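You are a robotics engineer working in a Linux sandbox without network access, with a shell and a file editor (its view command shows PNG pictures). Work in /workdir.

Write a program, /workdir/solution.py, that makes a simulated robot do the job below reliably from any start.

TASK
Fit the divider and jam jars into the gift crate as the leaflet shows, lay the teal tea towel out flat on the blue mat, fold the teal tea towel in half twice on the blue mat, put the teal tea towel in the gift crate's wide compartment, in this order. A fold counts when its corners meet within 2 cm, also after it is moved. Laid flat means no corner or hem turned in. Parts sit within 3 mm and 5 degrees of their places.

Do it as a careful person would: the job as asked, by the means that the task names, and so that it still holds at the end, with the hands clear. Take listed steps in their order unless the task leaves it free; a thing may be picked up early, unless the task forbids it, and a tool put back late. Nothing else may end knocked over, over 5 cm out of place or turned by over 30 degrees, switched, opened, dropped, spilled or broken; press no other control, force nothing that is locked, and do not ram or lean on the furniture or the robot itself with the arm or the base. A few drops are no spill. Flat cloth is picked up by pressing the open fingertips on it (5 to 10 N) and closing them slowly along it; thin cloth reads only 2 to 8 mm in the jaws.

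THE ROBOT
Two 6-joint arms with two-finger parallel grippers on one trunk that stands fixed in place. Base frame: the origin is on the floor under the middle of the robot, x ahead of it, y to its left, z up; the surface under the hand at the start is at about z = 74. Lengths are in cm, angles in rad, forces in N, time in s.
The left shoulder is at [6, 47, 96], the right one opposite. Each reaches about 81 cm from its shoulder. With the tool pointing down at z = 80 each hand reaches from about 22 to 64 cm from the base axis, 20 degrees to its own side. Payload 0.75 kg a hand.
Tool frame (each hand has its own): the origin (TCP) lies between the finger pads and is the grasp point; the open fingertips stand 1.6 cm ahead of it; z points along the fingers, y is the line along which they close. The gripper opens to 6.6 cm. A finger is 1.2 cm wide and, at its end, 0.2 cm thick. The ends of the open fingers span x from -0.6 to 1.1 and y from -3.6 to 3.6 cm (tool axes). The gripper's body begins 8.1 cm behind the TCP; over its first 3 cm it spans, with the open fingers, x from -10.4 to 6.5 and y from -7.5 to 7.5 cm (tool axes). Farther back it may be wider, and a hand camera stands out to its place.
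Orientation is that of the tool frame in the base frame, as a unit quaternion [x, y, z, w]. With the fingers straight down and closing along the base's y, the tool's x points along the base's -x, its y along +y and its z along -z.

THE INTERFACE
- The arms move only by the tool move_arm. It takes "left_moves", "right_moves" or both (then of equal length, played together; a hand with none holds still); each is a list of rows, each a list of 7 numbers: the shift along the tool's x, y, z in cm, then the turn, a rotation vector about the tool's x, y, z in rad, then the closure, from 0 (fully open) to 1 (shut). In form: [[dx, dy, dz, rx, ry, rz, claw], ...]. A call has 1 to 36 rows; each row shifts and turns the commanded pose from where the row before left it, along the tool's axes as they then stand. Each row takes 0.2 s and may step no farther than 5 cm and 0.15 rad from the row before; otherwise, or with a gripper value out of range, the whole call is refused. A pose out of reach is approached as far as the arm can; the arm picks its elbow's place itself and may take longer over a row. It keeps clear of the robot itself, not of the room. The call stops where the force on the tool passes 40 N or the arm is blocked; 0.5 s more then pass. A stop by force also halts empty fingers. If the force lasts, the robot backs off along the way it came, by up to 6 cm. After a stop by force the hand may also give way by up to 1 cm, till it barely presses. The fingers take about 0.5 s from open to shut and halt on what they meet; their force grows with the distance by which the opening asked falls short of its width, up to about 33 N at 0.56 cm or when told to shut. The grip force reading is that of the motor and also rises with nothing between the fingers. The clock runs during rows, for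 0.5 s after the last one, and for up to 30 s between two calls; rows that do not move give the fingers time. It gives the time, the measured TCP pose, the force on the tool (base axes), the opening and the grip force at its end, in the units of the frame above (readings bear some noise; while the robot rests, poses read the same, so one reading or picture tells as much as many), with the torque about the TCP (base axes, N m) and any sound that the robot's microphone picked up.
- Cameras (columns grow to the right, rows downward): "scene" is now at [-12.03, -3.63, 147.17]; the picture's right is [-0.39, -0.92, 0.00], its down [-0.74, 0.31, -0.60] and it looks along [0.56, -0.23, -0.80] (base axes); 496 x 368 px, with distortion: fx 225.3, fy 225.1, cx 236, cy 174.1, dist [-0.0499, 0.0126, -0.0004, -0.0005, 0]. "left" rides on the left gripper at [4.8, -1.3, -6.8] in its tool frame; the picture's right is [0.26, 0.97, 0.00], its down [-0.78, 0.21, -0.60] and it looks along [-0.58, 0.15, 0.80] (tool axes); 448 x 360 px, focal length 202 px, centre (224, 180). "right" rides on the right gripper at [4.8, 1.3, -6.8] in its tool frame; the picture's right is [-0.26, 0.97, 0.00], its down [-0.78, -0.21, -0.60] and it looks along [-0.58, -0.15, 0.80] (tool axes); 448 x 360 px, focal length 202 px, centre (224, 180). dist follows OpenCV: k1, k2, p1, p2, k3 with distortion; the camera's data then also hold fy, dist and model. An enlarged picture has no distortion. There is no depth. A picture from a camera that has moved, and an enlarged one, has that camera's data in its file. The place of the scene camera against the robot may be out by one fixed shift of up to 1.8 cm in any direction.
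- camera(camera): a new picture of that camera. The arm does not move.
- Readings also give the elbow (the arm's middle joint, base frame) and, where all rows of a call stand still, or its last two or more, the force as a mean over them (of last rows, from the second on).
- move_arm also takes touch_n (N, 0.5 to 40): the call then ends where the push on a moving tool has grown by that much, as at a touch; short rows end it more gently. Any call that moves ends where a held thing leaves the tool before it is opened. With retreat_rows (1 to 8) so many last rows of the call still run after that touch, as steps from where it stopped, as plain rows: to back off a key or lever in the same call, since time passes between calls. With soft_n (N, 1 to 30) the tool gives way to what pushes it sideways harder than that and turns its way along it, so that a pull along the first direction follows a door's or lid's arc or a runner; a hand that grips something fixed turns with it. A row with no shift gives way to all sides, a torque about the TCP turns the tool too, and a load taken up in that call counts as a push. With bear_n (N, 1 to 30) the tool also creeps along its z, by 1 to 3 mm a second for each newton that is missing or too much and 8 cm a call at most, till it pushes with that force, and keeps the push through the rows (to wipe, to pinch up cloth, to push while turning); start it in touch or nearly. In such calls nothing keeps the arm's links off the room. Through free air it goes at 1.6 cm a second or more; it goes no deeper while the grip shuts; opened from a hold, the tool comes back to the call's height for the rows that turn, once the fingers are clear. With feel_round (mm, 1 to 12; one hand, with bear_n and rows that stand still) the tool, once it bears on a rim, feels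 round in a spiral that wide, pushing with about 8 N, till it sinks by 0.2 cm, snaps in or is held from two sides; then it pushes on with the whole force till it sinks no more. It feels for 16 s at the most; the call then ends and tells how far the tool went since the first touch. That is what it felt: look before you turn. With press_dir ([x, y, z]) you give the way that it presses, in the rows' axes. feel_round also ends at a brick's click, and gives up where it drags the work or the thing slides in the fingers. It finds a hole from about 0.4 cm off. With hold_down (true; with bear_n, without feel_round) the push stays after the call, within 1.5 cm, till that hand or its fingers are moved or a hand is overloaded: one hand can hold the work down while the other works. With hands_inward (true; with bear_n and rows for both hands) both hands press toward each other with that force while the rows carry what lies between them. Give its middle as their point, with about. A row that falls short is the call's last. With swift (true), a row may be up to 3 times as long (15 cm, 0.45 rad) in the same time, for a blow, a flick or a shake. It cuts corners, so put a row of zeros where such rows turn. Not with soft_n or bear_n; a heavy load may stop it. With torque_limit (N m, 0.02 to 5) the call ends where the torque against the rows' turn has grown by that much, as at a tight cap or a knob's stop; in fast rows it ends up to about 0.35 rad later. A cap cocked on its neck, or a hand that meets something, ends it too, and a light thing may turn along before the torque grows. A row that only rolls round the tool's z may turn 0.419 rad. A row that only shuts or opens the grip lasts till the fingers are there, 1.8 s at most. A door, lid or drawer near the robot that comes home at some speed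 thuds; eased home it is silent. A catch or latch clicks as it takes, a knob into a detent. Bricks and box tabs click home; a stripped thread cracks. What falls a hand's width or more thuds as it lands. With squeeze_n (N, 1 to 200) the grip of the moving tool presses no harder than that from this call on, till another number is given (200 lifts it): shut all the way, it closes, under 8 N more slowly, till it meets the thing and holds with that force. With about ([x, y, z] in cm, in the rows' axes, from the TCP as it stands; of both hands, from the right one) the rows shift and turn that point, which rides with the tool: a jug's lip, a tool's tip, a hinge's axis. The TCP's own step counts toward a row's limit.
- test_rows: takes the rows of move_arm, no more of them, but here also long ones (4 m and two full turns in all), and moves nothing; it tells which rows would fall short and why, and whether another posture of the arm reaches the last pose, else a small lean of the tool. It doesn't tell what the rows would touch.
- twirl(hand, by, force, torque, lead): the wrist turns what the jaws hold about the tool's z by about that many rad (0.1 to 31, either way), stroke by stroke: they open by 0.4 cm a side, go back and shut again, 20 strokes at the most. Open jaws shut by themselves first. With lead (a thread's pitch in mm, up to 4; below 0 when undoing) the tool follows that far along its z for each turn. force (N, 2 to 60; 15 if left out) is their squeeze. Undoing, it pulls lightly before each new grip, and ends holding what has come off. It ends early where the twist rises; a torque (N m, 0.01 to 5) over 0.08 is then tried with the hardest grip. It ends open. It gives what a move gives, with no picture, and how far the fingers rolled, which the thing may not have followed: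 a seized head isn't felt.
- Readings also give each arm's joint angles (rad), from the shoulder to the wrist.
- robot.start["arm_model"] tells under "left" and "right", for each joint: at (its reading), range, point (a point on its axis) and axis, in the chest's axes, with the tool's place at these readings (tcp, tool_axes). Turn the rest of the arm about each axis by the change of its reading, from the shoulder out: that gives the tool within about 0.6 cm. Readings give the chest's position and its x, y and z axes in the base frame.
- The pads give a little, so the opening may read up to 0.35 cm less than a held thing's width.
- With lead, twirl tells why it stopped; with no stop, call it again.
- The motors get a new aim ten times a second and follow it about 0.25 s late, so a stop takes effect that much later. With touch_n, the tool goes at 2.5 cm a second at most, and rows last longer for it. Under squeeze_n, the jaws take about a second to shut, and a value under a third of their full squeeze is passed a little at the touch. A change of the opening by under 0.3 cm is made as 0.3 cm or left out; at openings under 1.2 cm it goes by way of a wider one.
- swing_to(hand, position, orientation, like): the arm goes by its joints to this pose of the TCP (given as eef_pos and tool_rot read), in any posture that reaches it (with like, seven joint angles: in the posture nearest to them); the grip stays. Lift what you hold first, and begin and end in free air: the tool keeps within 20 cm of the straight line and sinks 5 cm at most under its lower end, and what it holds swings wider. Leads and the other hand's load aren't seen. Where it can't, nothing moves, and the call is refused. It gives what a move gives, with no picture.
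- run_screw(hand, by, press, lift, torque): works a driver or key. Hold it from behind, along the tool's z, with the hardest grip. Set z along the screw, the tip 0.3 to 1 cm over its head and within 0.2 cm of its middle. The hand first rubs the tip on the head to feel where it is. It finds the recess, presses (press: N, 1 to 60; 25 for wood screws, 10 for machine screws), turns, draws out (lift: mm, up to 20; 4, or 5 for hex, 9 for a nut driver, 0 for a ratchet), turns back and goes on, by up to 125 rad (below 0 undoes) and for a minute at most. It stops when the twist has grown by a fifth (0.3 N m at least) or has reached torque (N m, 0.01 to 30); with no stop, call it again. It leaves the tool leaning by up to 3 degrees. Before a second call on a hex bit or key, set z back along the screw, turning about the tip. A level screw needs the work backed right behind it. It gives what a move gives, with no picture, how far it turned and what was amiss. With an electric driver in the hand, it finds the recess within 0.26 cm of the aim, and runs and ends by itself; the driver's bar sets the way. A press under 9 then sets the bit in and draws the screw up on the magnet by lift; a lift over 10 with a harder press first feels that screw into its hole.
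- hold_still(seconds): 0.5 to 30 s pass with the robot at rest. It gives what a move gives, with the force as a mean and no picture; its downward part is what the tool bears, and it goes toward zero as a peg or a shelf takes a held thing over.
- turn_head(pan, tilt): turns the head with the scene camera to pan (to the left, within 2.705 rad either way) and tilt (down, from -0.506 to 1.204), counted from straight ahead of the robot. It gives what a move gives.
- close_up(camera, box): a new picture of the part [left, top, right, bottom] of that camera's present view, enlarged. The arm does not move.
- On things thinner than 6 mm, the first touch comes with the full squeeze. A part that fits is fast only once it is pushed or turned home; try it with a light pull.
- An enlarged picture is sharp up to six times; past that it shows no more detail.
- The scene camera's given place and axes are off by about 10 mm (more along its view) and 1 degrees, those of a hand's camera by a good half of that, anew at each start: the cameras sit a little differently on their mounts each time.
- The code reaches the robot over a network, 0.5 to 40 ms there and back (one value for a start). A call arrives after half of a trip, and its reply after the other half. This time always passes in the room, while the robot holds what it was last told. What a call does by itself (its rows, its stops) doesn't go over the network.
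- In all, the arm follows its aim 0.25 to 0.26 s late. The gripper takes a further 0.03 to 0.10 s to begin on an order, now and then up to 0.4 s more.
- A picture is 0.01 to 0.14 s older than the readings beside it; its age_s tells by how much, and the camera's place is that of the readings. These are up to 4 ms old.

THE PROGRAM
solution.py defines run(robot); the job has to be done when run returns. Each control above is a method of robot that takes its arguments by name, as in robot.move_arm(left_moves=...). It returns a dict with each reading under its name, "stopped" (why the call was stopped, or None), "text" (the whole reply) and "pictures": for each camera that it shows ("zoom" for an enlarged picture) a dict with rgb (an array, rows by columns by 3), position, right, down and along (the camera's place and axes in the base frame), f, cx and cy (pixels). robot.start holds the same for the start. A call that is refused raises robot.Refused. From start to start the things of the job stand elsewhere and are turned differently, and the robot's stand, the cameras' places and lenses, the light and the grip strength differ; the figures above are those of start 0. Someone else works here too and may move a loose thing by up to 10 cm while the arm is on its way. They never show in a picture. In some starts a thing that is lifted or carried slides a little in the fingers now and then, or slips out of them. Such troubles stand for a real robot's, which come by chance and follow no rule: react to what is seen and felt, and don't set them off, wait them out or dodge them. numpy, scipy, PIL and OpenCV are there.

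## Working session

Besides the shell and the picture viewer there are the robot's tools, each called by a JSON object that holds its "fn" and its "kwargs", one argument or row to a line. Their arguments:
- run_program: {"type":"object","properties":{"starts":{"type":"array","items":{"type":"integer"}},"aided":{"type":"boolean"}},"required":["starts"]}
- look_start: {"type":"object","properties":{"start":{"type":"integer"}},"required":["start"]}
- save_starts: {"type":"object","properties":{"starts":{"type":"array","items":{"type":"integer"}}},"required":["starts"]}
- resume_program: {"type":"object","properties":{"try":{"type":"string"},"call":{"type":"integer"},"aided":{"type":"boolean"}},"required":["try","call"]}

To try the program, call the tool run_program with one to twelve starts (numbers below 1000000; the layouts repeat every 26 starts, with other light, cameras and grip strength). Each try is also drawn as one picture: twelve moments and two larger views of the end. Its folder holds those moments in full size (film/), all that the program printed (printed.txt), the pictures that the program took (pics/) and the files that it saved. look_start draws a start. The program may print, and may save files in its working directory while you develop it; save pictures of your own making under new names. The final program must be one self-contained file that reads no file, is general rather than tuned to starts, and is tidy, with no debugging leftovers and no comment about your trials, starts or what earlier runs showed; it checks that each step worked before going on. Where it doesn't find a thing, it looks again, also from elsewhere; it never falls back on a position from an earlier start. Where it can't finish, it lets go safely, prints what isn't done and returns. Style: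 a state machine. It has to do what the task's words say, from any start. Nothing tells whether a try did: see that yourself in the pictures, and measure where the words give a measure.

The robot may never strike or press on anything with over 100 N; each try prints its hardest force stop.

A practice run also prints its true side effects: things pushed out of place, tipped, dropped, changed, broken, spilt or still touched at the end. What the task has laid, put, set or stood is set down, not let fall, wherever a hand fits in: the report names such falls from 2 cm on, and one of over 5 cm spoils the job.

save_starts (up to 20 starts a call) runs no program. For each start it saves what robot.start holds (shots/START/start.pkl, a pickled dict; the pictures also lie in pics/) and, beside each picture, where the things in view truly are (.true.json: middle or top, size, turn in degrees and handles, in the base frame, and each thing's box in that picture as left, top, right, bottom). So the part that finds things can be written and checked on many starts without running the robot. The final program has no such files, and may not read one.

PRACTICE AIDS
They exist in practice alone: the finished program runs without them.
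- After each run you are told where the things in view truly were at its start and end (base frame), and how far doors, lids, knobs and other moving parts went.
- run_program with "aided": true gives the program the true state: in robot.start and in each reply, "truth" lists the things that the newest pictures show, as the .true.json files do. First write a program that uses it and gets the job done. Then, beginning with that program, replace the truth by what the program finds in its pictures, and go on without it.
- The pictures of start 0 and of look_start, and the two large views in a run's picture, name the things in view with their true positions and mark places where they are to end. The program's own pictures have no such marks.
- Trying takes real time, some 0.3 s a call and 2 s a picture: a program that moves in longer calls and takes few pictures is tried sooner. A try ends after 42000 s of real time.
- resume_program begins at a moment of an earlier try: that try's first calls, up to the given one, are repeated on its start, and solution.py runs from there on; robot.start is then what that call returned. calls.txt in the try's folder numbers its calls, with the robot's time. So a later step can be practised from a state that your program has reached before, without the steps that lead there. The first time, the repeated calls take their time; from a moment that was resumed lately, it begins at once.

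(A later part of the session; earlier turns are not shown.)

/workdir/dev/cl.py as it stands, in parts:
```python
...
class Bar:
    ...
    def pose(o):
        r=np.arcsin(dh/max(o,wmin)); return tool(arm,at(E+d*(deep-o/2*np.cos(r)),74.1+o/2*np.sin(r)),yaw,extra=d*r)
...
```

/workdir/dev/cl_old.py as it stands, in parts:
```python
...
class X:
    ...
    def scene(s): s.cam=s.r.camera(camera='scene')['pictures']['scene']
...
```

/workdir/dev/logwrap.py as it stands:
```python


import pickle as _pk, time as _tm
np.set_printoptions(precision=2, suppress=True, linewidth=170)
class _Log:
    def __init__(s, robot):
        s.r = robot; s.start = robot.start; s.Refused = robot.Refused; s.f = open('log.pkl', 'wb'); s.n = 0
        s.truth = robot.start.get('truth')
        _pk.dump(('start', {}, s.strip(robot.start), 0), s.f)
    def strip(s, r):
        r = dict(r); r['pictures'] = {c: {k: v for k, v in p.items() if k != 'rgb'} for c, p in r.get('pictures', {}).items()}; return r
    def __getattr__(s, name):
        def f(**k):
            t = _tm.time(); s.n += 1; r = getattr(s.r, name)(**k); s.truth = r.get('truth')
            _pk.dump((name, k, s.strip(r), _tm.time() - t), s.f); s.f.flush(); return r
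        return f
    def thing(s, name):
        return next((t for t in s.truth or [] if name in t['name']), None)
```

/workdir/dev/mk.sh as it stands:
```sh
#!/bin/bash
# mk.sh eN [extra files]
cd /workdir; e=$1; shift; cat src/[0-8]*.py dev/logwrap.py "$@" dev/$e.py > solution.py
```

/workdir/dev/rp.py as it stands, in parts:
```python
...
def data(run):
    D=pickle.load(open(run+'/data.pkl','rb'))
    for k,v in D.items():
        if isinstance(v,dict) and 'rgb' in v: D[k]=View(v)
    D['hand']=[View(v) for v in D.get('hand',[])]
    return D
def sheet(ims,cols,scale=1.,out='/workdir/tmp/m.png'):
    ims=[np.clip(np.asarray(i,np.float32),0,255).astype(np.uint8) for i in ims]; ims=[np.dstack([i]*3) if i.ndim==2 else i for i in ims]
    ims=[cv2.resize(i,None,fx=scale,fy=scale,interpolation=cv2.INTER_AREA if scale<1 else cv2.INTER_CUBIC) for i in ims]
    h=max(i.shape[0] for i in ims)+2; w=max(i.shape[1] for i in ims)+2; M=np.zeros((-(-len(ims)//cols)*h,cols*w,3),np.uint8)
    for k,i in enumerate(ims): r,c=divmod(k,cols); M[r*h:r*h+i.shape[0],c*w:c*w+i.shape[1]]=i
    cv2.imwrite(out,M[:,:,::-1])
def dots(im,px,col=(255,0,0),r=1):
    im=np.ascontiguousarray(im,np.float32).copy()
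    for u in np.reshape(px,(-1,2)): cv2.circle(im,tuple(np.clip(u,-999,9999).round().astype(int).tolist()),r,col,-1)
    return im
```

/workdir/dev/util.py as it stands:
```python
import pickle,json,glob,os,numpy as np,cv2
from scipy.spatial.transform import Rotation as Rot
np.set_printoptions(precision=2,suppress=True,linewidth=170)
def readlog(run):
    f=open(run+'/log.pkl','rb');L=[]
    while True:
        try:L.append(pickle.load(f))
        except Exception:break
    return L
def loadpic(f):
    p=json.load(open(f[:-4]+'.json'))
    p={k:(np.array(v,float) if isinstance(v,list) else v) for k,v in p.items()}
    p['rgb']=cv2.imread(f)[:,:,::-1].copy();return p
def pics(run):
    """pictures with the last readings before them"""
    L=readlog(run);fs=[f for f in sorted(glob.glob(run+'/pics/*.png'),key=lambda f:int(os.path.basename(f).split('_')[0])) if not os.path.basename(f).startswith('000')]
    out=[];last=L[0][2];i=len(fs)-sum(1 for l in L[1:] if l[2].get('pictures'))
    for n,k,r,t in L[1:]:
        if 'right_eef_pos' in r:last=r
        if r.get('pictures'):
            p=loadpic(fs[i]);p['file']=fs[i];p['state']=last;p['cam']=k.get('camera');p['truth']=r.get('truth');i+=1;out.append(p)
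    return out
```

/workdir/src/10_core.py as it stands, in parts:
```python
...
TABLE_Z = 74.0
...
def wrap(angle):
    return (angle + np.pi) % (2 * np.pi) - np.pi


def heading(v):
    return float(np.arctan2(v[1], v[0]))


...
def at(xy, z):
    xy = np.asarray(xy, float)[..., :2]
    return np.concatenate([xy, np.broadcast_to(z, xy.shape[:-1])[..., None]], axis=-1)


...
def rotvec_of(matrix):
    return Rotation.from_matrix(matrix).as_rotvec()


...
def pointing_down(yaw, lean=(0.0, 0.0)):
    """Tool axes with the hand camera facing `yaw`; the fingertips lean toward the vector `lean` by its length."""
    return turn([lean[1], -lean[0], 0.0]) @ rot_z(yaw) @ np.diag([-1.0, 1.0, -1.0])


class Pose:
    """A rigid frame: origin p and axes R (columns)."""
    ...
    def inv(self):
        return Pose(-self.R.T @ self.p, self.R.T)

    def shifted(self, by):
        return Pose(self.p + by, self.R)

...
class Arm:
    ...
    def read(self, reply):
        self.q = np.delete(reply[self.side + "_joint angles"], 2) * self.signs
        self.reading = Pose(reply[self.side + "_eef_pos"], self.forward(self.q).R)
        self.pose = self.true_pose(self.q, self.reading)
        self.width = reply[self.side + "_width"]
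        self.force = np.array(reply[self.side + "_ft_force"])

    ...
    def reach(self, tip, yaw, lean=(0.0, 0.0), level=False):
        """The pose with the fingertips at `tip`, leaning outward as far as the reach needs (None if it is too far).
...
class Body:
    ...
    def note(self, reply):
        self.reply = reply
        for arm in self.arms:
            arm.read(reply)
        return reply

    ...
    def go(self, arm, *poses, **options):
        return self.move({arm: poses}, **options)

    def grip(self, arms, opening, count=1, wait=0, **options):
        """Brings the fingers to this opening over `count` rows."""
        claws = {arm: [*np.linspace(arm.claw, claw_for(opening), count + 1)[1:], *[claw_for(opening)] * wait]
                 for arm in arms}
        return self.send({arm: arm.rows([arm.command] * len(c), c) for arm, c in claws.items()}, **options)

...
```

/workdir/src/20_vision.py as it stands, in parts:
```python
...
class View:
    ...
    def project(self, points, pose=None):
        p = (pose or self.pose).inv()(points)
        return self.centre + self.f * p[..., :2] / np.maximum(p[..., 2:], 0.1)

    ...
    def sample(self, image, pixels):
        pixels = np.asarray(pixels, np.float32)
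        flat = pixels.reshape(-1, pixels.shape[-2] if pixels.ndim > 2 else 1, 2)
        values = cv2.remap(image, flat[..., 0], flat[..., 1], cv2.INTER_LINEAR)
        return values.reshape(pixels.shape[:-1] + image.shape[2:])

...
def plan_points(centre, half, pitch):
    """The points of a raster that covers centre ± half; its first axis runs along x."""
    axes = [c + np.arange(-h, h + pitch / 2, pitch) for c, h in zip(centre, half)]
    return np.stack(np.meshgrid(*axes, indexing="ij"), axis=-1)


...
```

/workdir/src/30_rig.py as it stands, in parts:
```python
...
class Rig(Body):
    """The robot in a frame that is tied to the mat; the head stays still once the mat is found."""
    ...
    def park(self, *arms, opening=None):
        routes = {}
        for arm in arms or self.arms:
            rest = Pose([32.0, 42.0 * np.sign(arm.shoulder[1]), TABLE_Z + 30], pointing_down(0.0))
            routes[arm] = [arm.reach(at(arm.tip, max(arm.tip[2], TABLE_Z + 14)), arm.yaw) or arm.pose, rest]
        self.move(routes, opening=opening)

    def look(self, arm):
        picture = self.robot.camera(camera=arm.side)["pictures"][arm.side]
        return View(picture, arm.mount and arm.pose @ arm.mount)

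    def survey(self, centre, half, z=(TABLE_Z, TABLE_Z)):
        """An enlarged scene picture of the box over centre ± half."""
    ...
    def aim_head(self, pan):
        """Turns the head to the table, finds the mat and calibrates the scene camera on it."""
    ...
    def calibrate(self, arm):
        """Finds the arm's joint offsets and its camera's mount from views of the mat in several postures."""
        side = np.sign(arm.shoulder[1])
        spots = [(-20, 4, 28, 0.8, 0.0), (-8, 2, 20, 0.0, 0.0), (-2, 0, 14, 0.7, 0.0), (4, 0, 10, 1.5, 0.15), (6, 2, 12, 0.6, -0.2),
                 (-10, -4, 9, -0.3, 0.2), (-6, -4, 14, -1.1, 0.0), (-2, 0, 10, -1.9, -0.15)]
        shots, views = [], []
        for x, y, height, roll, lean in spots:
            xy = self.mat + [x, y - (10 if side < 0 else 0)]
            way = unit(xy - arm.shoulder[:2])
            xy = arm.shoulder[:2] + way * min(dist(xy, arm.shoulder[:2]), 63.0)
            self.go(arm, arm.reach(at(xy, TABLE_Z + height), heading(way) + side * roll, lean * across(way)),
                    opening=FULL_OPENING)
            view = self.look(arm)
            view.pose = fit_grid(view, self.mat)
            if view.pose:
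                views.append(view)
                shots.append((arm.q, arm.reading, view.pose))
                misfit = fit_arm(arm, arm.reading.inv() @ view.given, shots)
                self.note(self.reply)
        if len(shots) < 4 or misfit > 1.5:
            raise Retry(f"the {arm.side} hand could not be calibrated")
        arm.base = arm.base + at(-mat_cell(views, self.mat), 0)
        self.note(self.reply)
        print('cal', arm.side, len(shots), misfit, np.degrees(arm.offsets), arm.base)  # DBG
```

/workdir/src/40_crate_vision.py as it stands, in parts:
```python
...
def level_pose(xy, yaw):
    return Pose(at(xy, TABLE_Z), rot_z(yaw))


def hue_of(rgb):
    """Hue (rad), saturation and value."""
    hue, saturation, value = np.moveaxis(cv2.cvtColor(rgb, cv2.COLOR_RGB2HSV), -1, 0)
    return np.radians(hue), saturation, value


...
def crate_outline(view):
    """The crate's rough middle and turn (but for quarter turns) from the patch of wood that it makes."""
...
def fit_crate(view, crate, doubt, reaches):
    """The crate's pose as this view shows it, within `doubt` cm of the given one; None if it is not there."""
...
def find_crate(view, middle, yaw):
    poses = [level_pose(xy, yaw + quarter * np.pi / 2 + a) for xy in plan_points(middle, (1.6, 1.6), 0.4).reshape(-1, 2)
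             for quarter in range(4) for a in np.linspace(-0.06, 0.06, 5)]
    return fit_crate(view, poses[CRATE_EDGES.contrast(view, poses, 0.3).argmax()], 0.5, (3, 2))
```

View /workdir/tmp/m.png

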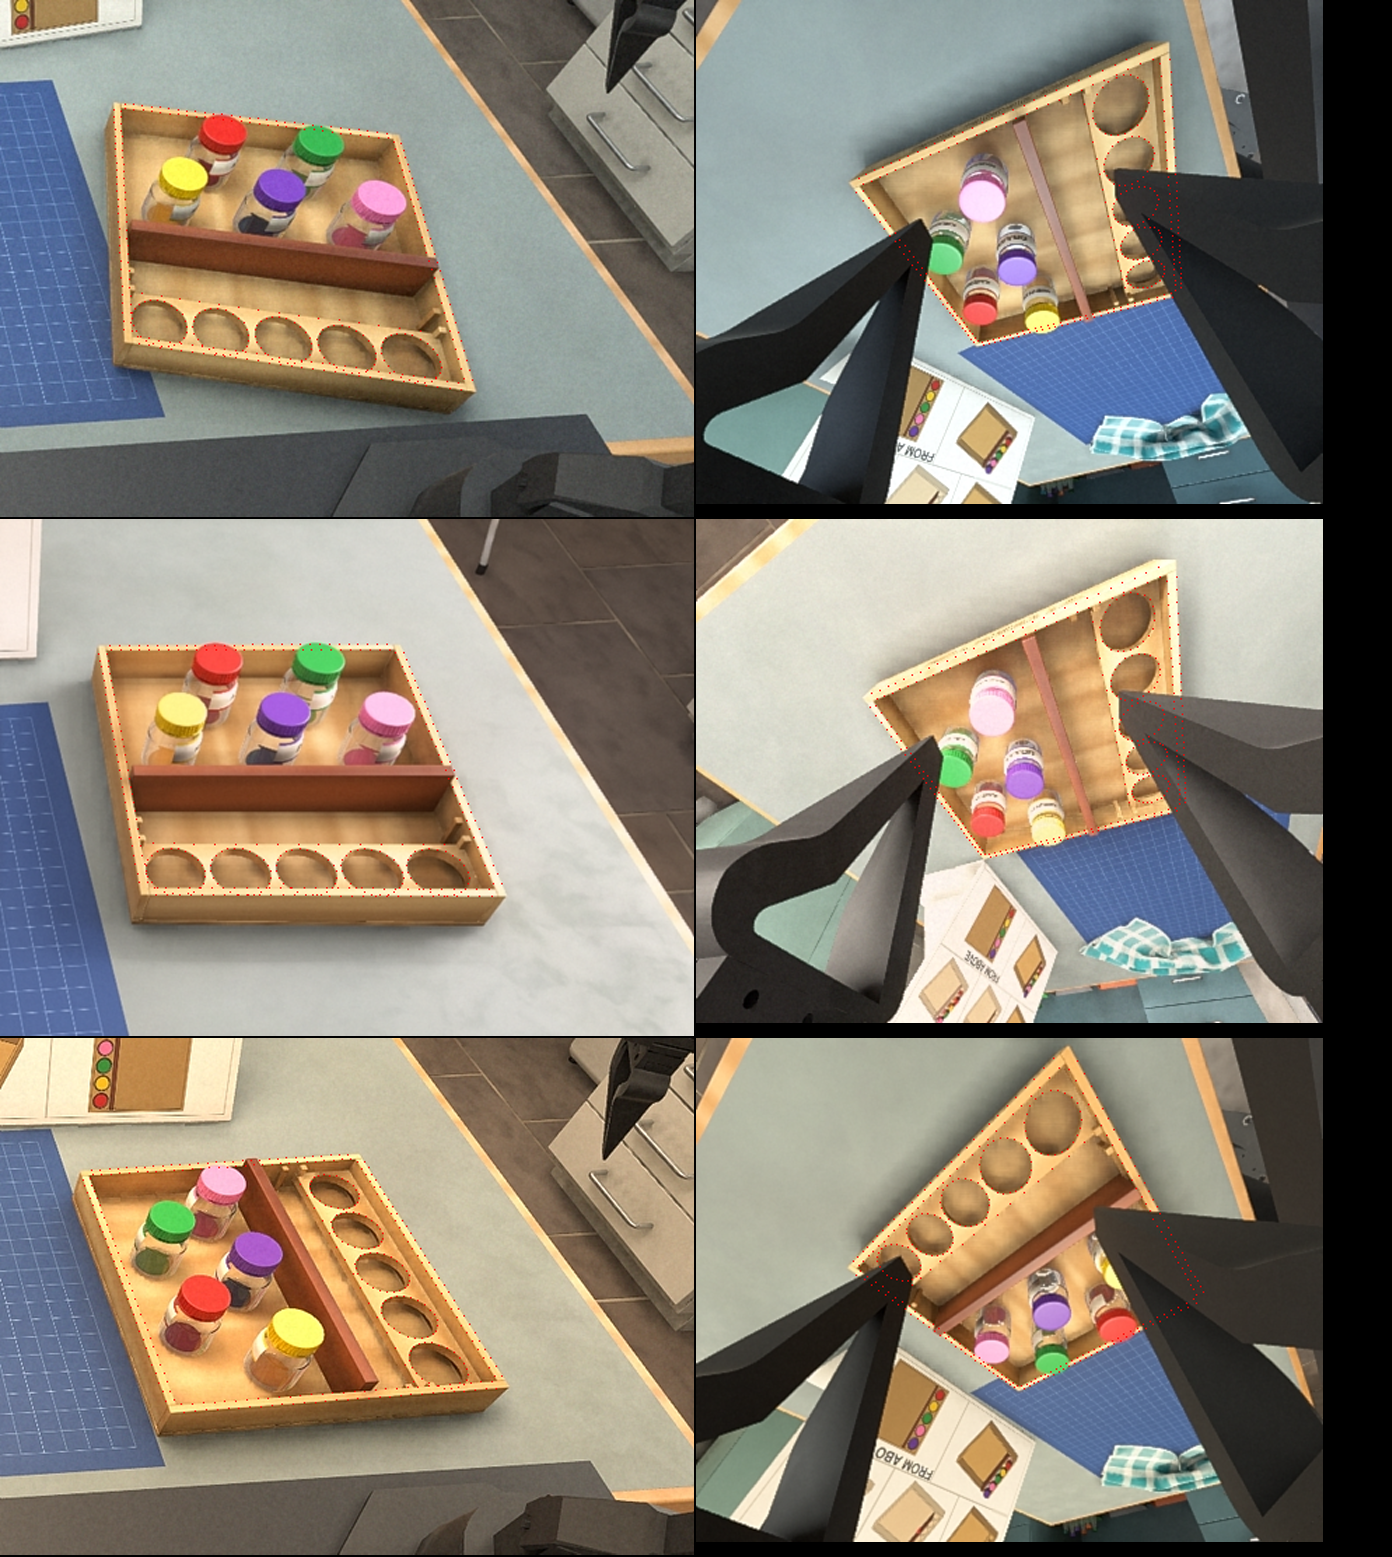

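```bash
cd /workdir; cat > tmp/t2.py <<'E'
exec(open('/workdir/dev/rp.py').read())
names=dict(strawberry=0,quince=0,gooseberry=0,blackberry=0,rhubarb=0)
for s in range(12):
    D=data(f'runs/076_start{s}'); T=D['truth']
    for v in (D['crate'],D['hand'][0]):
        if s in(0,8) and v is not D['crate']: continue
        o=[]
        for n in names:
            t=T.get(n+' jam jar')
            if not t: o.append(' '*13); continue
            P=plan_points(t['centre'][:2]+D['shift'],(.8,.8),.4)
            c=np.median(v.sample(v.rgb,v.project(at(P,81.4))).reshape(-1,3),0); h,sa,va=hue_of(c[None,None].astype(np.float32)); o.append('%3d %.2f %3d '%(np.degrees(h[0,0]),sa[0,0],va[0,0]))
        t=T['crate divider']; P=level_pose(t['centre'][:2]+D['shift'],np.radians(t['yaw']))
        for pts in([[0,y,5.4] for y in range(-10,10)],[[-3,y,.6] for y in range(-10,10)]+[[-11.6,y,4.2] for y in range(-10,10)]*2):
            c=np.median(v.sample(v.rgb,v.project(P(pts))).reshape(-1,3),0); h,sa,va=hue_of(c[None,None].astype(np.float32)); o.append('%3d %.2f %3d '%(np.degrees(h[0,0]),sa[0,0],va[0,0]))
        print('%2d'%s,'S' if v is D['crate'] else 'H','|'.join(o))
E
python3 tmp/t2.py
```

```text
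 0 S   3 0.67 248 | 63 0.38 254 |128 0.62 217 |270 0.58 227 |307 0.19 248 | 16 0.57 176 | 42 0.33 243 
 1 S   2 0.80 249 | 59 0.67 254 |132 0.68 188 |266 0.61 210 |321 0.35 254 | 15 0.55 150 | 36 0.44 210 
 1 H   1 0.70 239 | 61 0.50 250 |132 0.55 198 |262 0.57 224 |313 0.32 246 | 14 0.42 153 | 40 0.36 218 
 2 S   2 0.73 254 | 54 0.44 254 |128 0.62 214 |273 0.57 226 |319 0.21 254 | 16 0.56 183 | 36 0.36 231 
 2 H   3 0.67 235 | 52 0.29 235 |127 0.62 209 |277 0.54 215 |329 0.14 237 | 15 0.56 183 | 46 0.28 245 
 3 S   4 0.77 254 | 59 0.54 254 |121 0.60 215 |284 0.54 205 |333 0.25 254 | 16 0.62 191 | 43 0.44 253 
 3 H  30 0.30  53 | 56 0.39 254 | 39 0.22  58 |276 0.49 205 |332 0.29 251 | 19 0.56 169 | 36 0.48 220 
 4 S   1 0.69 231 | 54 0.66 243 |134 0.50 193 |264 0.58 208 |315 0.31 243 | 15 0.48 140 | 36 0.40 193 
 4 H   2 0.71 254 | 60 0.39 254 |133 0.63 230 |266 0.58 254 |299 0.19 254 | 15 0.46 187 | 33 0.44 225 
 5 S   2 0.70 222 | 54 0.70 241 |130 0.52 185 |265 0.57 192 |323 0.34 241 | 17 0.50 134 | 39 0.38 213 
 5 H   3 0.79 246 | 57 0.56 254 |127 0.61 189 |271 0.57 198 |331 0.35 254 | 19 0.52 159 | 34 0.52 177 
 6 S   3 0.80 226 | 52 0.70 249 |130 0.66 176 |268 0.58 191 |327 0.37 250 | 16 0.49 149 | 35 0.46 196 
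 6 H  33 0.18  79 | 59 0.49 254 |127 0.64 198 |273 0.57 208 |325 0.29 254 | 15 0.59 169 | 32 0.55 223 
 7 S   2 0.77 245 | 56 0.56 252 |129 0.62 196 |271 0.59 210 |322 0.28 252 | 15 0.58 159 | 33 0.46 225 
 7 H   3 0.73 254 | 60 0.41 254 |130 0.64 227 |270 0.58 247 |299 0.16 254 | 18 0.54 198 | 32 0.51 239 
 8 S   3 0.77 254 | 57 0.62 255 |126 0.64 199 |273 0.58 204 |325 0.30 254 | 16 0.60 163 | 38 0.45 238 
 9 S   3 0.74 255 | 60 0.48 254 |130 0.66 229 |269 0.59 246 |300 0.18 255 | 16 0.52 187 | 40 0.35 251 
 9 H   3 0.71 253 | 30 0.14  73 |128 0.64 224 |271 0.57 238 |307 0.21 254 | 15 0.57 177 | 51 0.31 254 
10 S   2 0.78 251 | 55 0.63 254 |128 0.65 197 |271 0.60 206 |322 0.31 254 | 16 0.59 157 | 34 0.46 239 
10 H   4 0.46 237 | 55 0.60 239 | 25 0.17  49 |271 0.50 212 |319 0.24 245 | 16 0.55 167 | 34 0.51 200 
11 S   3 0.79 238 | 52 0.64 251 |127 0.65 178 |274 0.59 184 |331 0.37 251 | 15 0.60 144 | 33 0.45 240 
11 H   3 0.64 249 | 50 0.65 252 | 32 0.23  49 |279 0.55 186 |338 0.33 246 | 16 0.65 162 | 32 0.53 210 
```

```bash
cd /workdir; python3 - <<'E'
p='src/30_rig.py'; s=open(p).read()
s=s.replace('''            rest = Pose([32.0, 42.0 * np.sign(arm.shoulder[1]), TABLE_Z + 30], pointing_down(0.0))
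''','''            side = np.sign(arm.shoulder[1])
            rest = arm.reach(np.array([30.0, 58.0 * side, TABLE_Z + 30]), 0.45 * side)
''')
s=s.replace('''        spots = [(-20, 4, 28, 0.8, 0.0), (-8, 2, 20, 0.0, 0.0), (-2, 0, 14, 0.7, 0.0), (4, 0, 10, 1.5, 0.15), (6, 2, 12, 0.6, -0.2),
                 (-10, -4, 9, -0.3, 0.2), (-6, -4, 14, -1.1, 0.0), (-2, 0, 10, -1.9, -0.15)]
''','''        spots = [(-20, 4, 28, 0.8, 0.0), (-8, 2, 20, 0.0, 0.0), (-2, 0, 14, 0.7, 0.0), (4, 0, 10, 1.5, 0.15),
                 (-10, -6, 13, 2.6, 0.0), (6, 2, 12, 0.6, -0.2), (-10, -4, 9, -0.3, 0.2), (-6, -4, 14, -1.1, 0.0),
                 (-2, 0, 10, -1.9, -0.15)]
''')
s+='''
    def recentre(self):
        """Moves the frame from the mat's roughly known place to where the arms' own readings put it."""
        shift = at(np.mean([arm.base for arm in self.arms], axis=0), 0)
        self.mat, self.scene.pose = self.mat - shift[:2], self.scene.pose.shifted(-shift)
        for arm in self.arms:
            arm.base, arm.goal = arm.base - shift, arm.goal.shifted(-shift)
        self.note(self.reply)
'''
open(p,'w').write(s)
E
cat > dev/e45.py <<'E'
def pack(v): return dict(rgb=v.rgb.astype(np.uint8),f=v.f,cx=v.centre[0],cy=v.centre[1],position=v.pose.p,right=v.pose.R[:,0],down=v.pose.R[:,1],along=v.pose.R[:,2])
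def run(robot):
    r=_Log(robot); g=Rig(r); g.park(opening=6.6); g.aim_head(-0.05); D={'hand':[],'tags':[]}
    for a in g.arms: g.calibrate(a); g.park(a)
    g.recentre()
    D['n']=r.n; D['mat']=g.mat; D['scene']=g.scene; D['cal']={a.side:(a.offsets,a.base,a.mount.p,a.mount.R) for a in g.arms}
    R=g.right; D['all']=g.survey((48,-20),(28,45)); D['truth']=T={t['name']:t for t in r.truth}
    D['shift']=sh=g.mat-T['blue mat']['top'][:2]; o=crate_outline(D['all']); print('shift',sh,'n',r.n)
    D['crate']=g.survey(o[0],(21,21),(74,82)); T.update({t['name']:t for t in r.truth}); D['towel']=g.survey((45,15),(25,20)); T.update({t['name']:t for t in r.truth})
    D['leaf']=g.survey((75,-22),(5,33),(74,98)); C=find_crate(D['crate'],*o)
    def shot(tag):
        nonlocal C
        v=g.look(R); Q=fit_crate(v,C,.4,(8,5,3,2)); D['hand'].append(pack(v)); D['tags'].append((tag,C.p,C.R,R.pose.p,R.pose.R))
        print(tag,'share %.2f'%fit_crate.share,Q and Q.p-C.p,Q and np.degrees(rotvec_of(Q.R@C.R.T)),'w',R.width,'miss',R.pose.p-R.goal.p); C=Q or C
    def P(x,y,z): return R.reach(C([x,y,z]),yaw,level=True)
    try:
        yaw=C.yaw+np.pi/2; rad=heading(C.p-R.shoulder); yaw=rad+wrap(2*(yaw-rad))/2
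        g.go(R,P(-2.5,0,16),P(-2.5,0,8),opening=2.8); shot('over div'); g.go(R,P(-2.5,0,3.9),step=1.5); g.grip([R],0); shot('div held')
        g.go(R,P(-2.5,0,7.4),step=1); g.go(R,P(SLOT_X,0,7.4),step=1.5); shot('over slot'); g.go(R,P(SLOT_X,0,7.4),step=1); shot('over slot 2')
        g.go(R,P(SLOT_X,0,6.4),step=.5,free=False); print(' z',C.inv()(R.tip),R.force); g.go(R,P(SLOT_X,0,4.0),step=.8,free=False); print(' z',C.inv()(R.tip),R.force); shot('div in')
        g.grip([R],2.8); g.go(R,P(SLOT_X,0,9.5)); 
        for n,xy,k in (('quince',(2.8,8.8),1),('strawberry',(9.3,4.5),0),('rhubarb',(2.8,-8.8),3)):
            g.go(R,P(*xy,10),opening=5.8); shot('over '+n); g.go(R,P(*xy,5.9),step=1.5); g.grip([R],0); shot('held')
            g.go(R,P(*xy,13.6),P(*POCKETS[k],13.6),P(*POCKETS[k],8.7),step=2); shot('over pocket'); g.go(R,P(*POCKETS[k],8.7),step=1); shot('over pocket 2')
            g.go(R,P(*POCKETS[k],7.3),step=.5,free=False); print(' z',C.inv()(R.tip),R.force); g.go(R,P(*POCKETS[k],6),step=.8,free=False); print(' z',C.inv()(R.tip),R.force)
            g.grip([R],5.4); g.go(R,P(*POCKETS[k],10))
        g.park(R); D['end']=g.survey(o[0],(21,21),(74,82)); D['truth2']={t['name']:t for t in r.truth}
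    finally:
        _pk.dump({k:pack(v) if isinstance(v,View) else v for k,v in D.items()},open('data.pkl','wb'))
E
bash dev/mk.sh e45
```

```text
(no output)
```

{"fn": "run_program", "kwargs": {
  "starts": [4003,209],
  "aided": true
}}

```text
start 4003: the program ran to its end; ended at 127 s after 102 calls; force stops 0; side effects: none; picture: runs/078_start4003/film.png
truly, at the start (base frame, cm): crate divider middle [42.4, -44.3, 77.0], turned -66.0 degrees; strawberry jam jar middle [51.3, -53.2, 78.0], turned -66.0 degrees; quince jam jar middle [52.6, -45.5, 78.0], turned -66.0 degrees; gooseberry jam jar middle [43.1, -56.9, 78.0], turned -66.0 degrees; rhubarb jam jar middle [36.5, -52.8, 78.0], turned -66.0 degrees; blackberry jam jar middle [44.6, -49.2, 78.0], turned -66.0 degrees; teal tea towel middle [43.6, 19.4, 75.5], its own corners [[57.0, 7.0, 74.1], [64.3, 22.5, 74.1], [24.9, 14.0, 74.1], [35.2, 6.5, 74.1]], 37% lying open; blue mat top [45.0, -7.0, 74.0], turned -90.0 degrees; gift crate's wide compartment top [44.9, -49.8, 74.6], turned -66.0 degrees; gift crate middle [43.4, -46.6, 76.1], turned -66.0 degrees
truly, at the end (base frame, cm): crate divider middle [40.3, -40.0, 78.6], turned -66.0 degrees; strawberry jam jar middle [29.2, -40.8, 78.0], turned -64.0 degrees; quince jam jar middle [34.1, -38.7, 78.0], turned -66.0 degrees; gooseberry jam jar middle [43.2, -57.0, 78.0], turned -66.0 degrees; rhubarb jam jar middle [43.8, -34.3, 78.0], turned -67.0 degrees; blackberry jam jar middle [44.6, -49.3, 78.0], turned -66.0 degrees; teal tea towel middle [43.6, 19.4, 75.5], its own corners [[57.0, 7.0, 74.1], [64.3, 22.5, 74.1], [24.9, 14.0, 74.1], [35.2, 6.5, 74.1]], 37% lying open; blue mat top [45.0, -7.0, 74.0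], turned -90.0 degrees; gift crate's wide compartment top [44.9, -50.0, 74.6], turned -66.0 degrees; gift crate middle [43.5, -46.7, 76.1], turned -66.0 degrees
cell [0. 2.] [125.36  88.09  85.97]
cell [-2.  0.] [422.56 297.94 294.24]
cal left 9 0.229428379614518 [-0.29  0.12  0.02  0.5   3.75  1.27] [ 2.38 -0.86 -0.02]
cell [0. 2.] [431.42 326.19 307.65]
cal right 9 0.3140096210524223 [-0.15  0.09 -0.14  0.5  -1.02 -2.26] [ 0.62 -1.1  -0.01]
shift [-0.5  -0.02] n 43
over div share 0.82 [ 0.06 -0.1  -0.11] [-0.02  0.02 -0.08] w 2.81 miss [ 0.75 -0.19  0.47]
div held share 0.68 [0.05 0.02 0.05] [0.   0.02 0.34] w 1.11 miss [ 0.18  0.08 -0.22]
over slot share 0.72 [-0.06  0.04 -0.01] [-0.05  0.   -0.26] w 1.11 miss [ 0.02 -0.27  0.  ]
over slot 2 share 0.73 [ 0.03 -0.01  0.03] [-0.02 -0.02  0.04] w 1.11 miss [-0.06  0.01  0.04]
 z [-7.71 -0.06  6.35] [ 3.8 -0.7  3.7]
 z [-7.62  0.12  5.14] [-7.9 -1.9 29.3]
div in share 0.55 [ 0.06  0.06 -0.09] [-0.   -0.05  0.03] w 1.15 miss [0.11 0.03 1.14]
over quince share 0.59 [-0.01 -0.16 -0.01] [ 0.    0.01 -0.14] w 5.81 miss [0.16 0.11 0.16]
held share 0.41 None None w 4.29 miss [ 0.19 -0.16  0.21]
over pocket share 0.71 [-0.07  0.09  0.05] [ 0.01  0.01 -0.03] w 4.29 miss [-0.12  0.16 -0.18]
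over pocket 2 share 0.70 [0.02 0.02 0.04] [ 0.06 -0.15  0.06] w 4.29 miss [-0.1   0.03 -0.15]
 z [-11.04  -5.1    7.41] [1.7 0.7 4.7]
 z [-11.02  -5.12   6.09] [3.5 0.3 4.7]
over strawberry share 0.98 [-0.05 -0.24 -0.02] [-0.    0.02  0.27] w 5.77 miss [-0.26 -0.28  0.15]
held share 0.78 [ 0.03  0.09 -0.02] [ 0.01  0.01 -0.15] w 4.29 miss [ 0.23 -0.14  0.05]
over pocket share 0.70 [0.07 0.1  0.01] [-0.03 -0.   -0.02] w 4.29 miss [ 0.15  0.47 -0.48]
over pocket 2 share 0.70 [ 0.   -0.    0.05] [ 0.01 -0.03  0.03] w 4.29 miss [-0.08 -0.06  0.1 ]
 z [-11.02 -10.49   7.19] [ 1.5 -1.4  4.2]
 z [-11.16 -10.39   6.1 ] [ 2.3 -1.2 15. ]
over rhubarb share 0.77 [ 0.   -0.17 -0.02] [-0.01  0.08  0.06] w 5.77 miss [-0.32  0.19 -0.01]
held share 0.85 [-0.03  0.01 -0.03] [-0.01  0.04  0.15] w 4.29 miss [ 0.33 -0.09  0.08]
over pocket share 0.39 None None w 4.29 miss [-0.06 -0.08  0.01]
over pocket 2 share 0.41 None None w 4.29 miss [-0.08 -0.2  -0.2 ]
 z [-11.05   5.54   7.51] [-0.6 -0.2  3.1]
 z [-11.11   5.75   6.33] [3.1 1.4 6.3]

start 209: the program ran to its end; ended at 130 s after 102 calls; force stops 3, the hardest at 40 N; side effects: none; picture: runs/078_start209/film.png
truly, at the start (base frame, cm): crate divider middle [37.8, -46.5, 77.0], turned -14.0 degrees; strawberry jam jar middle [50.3, -44.9, 78.0], turned -14.0 degrees; quince jam jar middle [45.0, -39.2, 78.0], turned -14.0 degrees; gooseberry jam jar middle [48.2, -53.7, 78.0], turned -14.0 degrees; rhubarb jam jar middle [40.8, -56.3, 78.0], turned -14.0 degrees; blackberry jam jar middle [42.9, -47.8, 78.0], turned -14.0 degrees; teal tea towel middle [44.0, 20.8, 75.5], its own corners [[54.7, 6.0, 74.1], [65.0, 19.7, 74.1], [24.6, 19.6, 74.1], [32.3, 9.9, 74.1]], 37% lying open; blue mat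 top [45.0, -7.0, 74.0], turned -90.0 degrees; gift crate's wide compartment top [43.7, -47.9, 74.6], turned -14.0 degrees; gift crate middle [40.2, -47.1, 76.1], turned -14.0 degrees
truly, at the end (base frame, cm): crate divider middle [32.9, -45.4, 77.0], turned -14.0 degrees; strawberry jam jar middle [27.4, -55.1, 79.1], turned -12.0 degrees; quince jam jar middle [28.8, -48.9, 78.3], turned -7.0 degrees; gooseberry jam jar middle [48.2, -53.7, 78.0], turned -14.0 degrees; rhubarb jam jar middle [30.2, -40.0, 78.2], turned -17.0 degrees; blackberry jam jar middle [42.9, -47.8, 78.0], turned -14.0 degrees; teal tea towel middle [44.0, 20.8, 75.5], its own corners [[54.7, 6.0, 74.1], [65.0, 19.7, 74.1], [24.6, 19.6, 74.1], [32.3, 9.9, 74.1]], 37% lying open; blue mat top [45.0, -7.0, 74.0], turned -90.0 degrees; gift crate's wide compartment top [43.7, -48.0, 74.6], turned -14.0 degrees; gift crate middle [40.2, -47.1, 76.1], turned -14.0 degrees
cell [2. 0.] [126.47  90.14  81.48]
cell [ 0. -2.] [486.55 333.57 301.08]
cal left 9 0.4875605694255114 [-0.77 -0.1   0.13  1.66  2.22  0.97] [ 0.91  1.56 -0.01]
cell [ 0. -2.] [444.34 343.92 300.62]
cal right 9 0.5422893698068165 [-0.46  0.08 -0.67  1.43 -0.21 -3.75] [-0.38  1.34 -0.08]
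shift [-0.27  0.05] n 43
over div share 0.52 [ 0.14 -0.11 -0.19] [-0.04 -0.08 -0.15] w 2.81 miss [ 0.56 -0.12  0.57]
div held share 0.64 [-0.    0.01  0.16] [-0.   -0.02 -0.01] w 1.1 miss [-0.01  0.15 -0.3 ]
over slot share 0.39 None None w 1.1 miss [ 0.08 -0.15  0.13]
over slot 2 share 0.42 None None w 1.1 miss [-0.09  0.03  0.09]
 z [-7.52  0.03  6.36] [-9.6  1.   3.5]
 z [-7.48  0.06  3.97] [ 1.7 -0.7  5.2]
div in share 0.36 None None w 1.1 miss [ 0.17  0.01 -0.03]
over quince share 0.72 [0.1  0.16 0.03] [ 0.01 -0.01  0.03] w 5.81 miss [-0.31 -0.09  0.29]
held share 0.35 None None w 4.29 miss [ 0.16  0.21 -0.15]
over pocket share 0.58 [-0.1  -0.24 -0.18] [ 0.06  0.03 -0.09] w 4.29 miss [ 0.15 -0.01 -0.26]
over pocket 2 share 0.57 [ 0.07 -0.01  0.24] [ 0.03 -0.1   0.04] w 4.29 miss [-0.03 -0.01 -0.06]
 z [-11.06  -5.19   7.63] [-1.9  2.7 19.6]
 z [-11.2   -4.9    7.07] [-1.6  2.2 -7.3]
over strawberry share 0.59 [0.13 0.12 0.  ] [ 0.01  0.   -0.05] w 5.81 miss [-0.16 -0.61  0.88]
held share 0.67 [-0.25 -0.01 -0.03] [-0.    0.02 -0.05] w 4.29 miss [ 0.4   0.2  -0.05]
over pocket share 0.52 [ 0.16 -0.52  0.07] [0.01 0.   0.07] w 4.52 miss [0.11 0.26 0.02]
over pocket 2 share 0.51 [-0.19 -0.13  0.14] [0.08 0.16 0.2 ] w 4.37 miss [-0.21  0.11 -0.71]
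 z [-11.25 -10.4    7.41] [ 0.2  7.  29.4]
 z [-11.28  -9.96   6.95] [ 4.3  2.8 -8. ]
over rhubarb share 0.42 None None w 5.81 miss [-0.16 -0.35  0.86]
held share 0.44 None None w 4.22 miss [ 0.59  0.02 -0.05]
over pocket share 0.45 [ 0.04  0.6  -0.35] [-0.02 -0.07 -0.26] w 4.07 miss [ 0.33  0.3  -0.66]
over pocket 2 share 0.45 [-0.03  0.01  0.11] [ 0.02 -0.06  0.06] w 4.07 miss [-0.21 -0.08 -0.21]
 z [-10.75   5.5    8.06] [-5.2 -2.3 25.3]
 z [-10.77   5.48   7.86] [-2.3 -1.6 -2.1]
```

```bash
cd /workdir; cat > tmp/t2.py <<'E'
exec(open('/workdir/dev/rp.py').read())
D=data(sys.argv[1]); ims=[D['crate'].rgb,D['leaf'].rgb,D['end'].rgb]
for v,t in zip(D['hand'],D['tags']):
    if t[0].endswith('2'): continue
    ims.append(dots(v.rgb,v.project(Pose(t[1],t[2])(CRATE_EDGES.points)),(0,0,255),r=0))
sheet(ims,4,1)
E
python3 tmp/t2.py runs/078_start4003
```

```text
(no output)
```

View /workdir/tmp/m.png

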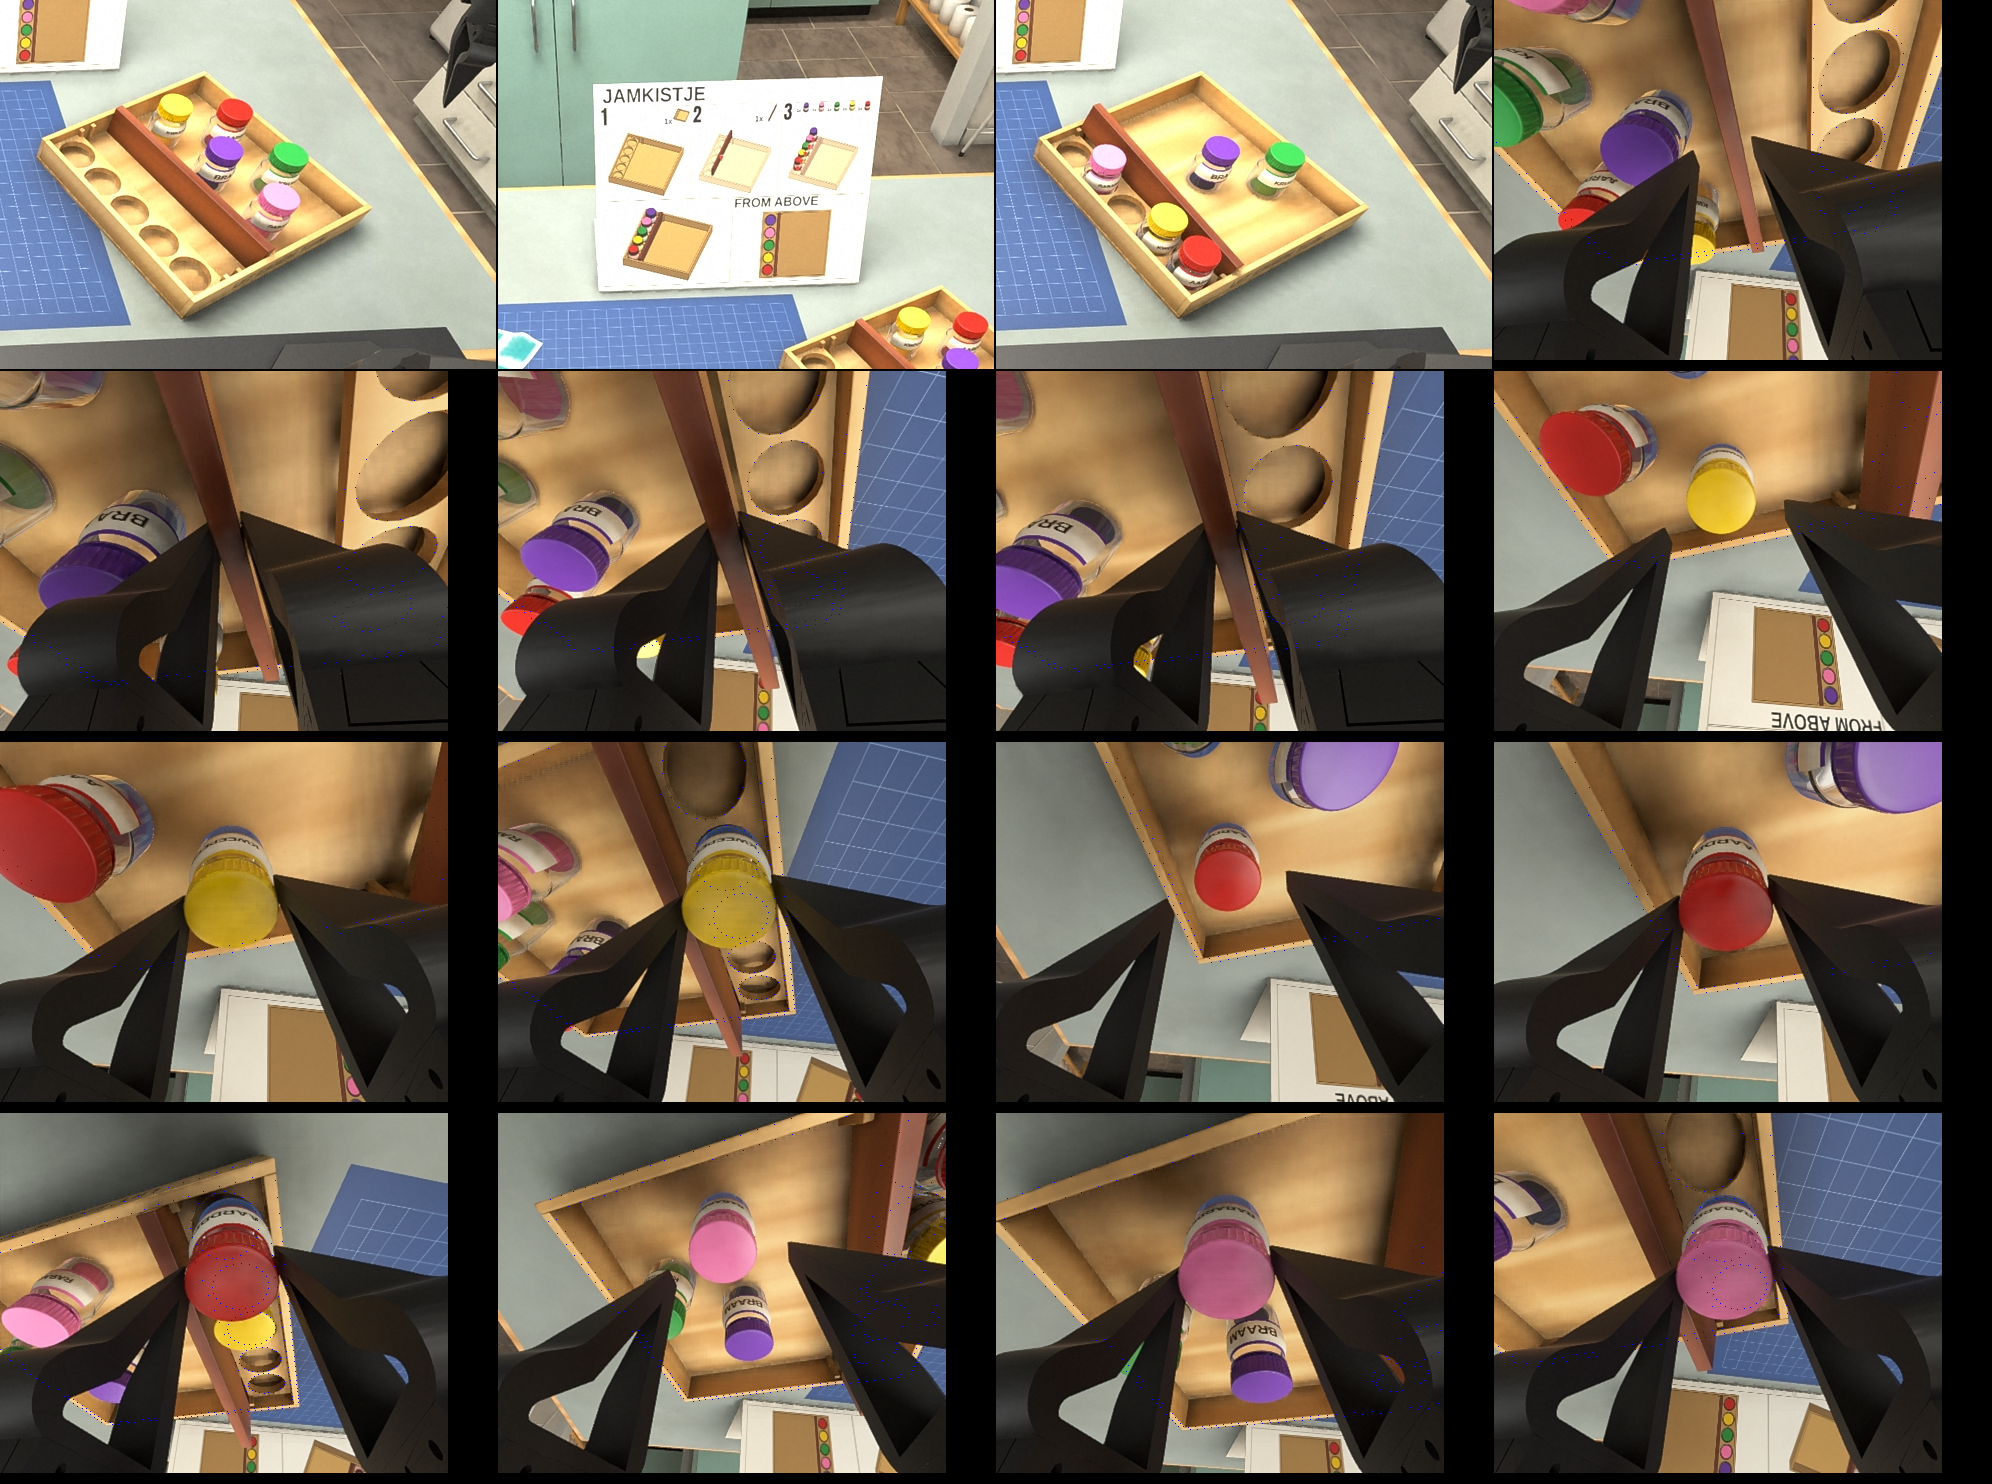

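```bash
cd /workdir; python3 tmp/t2.py runs/078_start209; grep -n -i "stop\|slid\|slip" runs/078_start209/calls.txt | cut -c1-260
```

```text
(no output)
```

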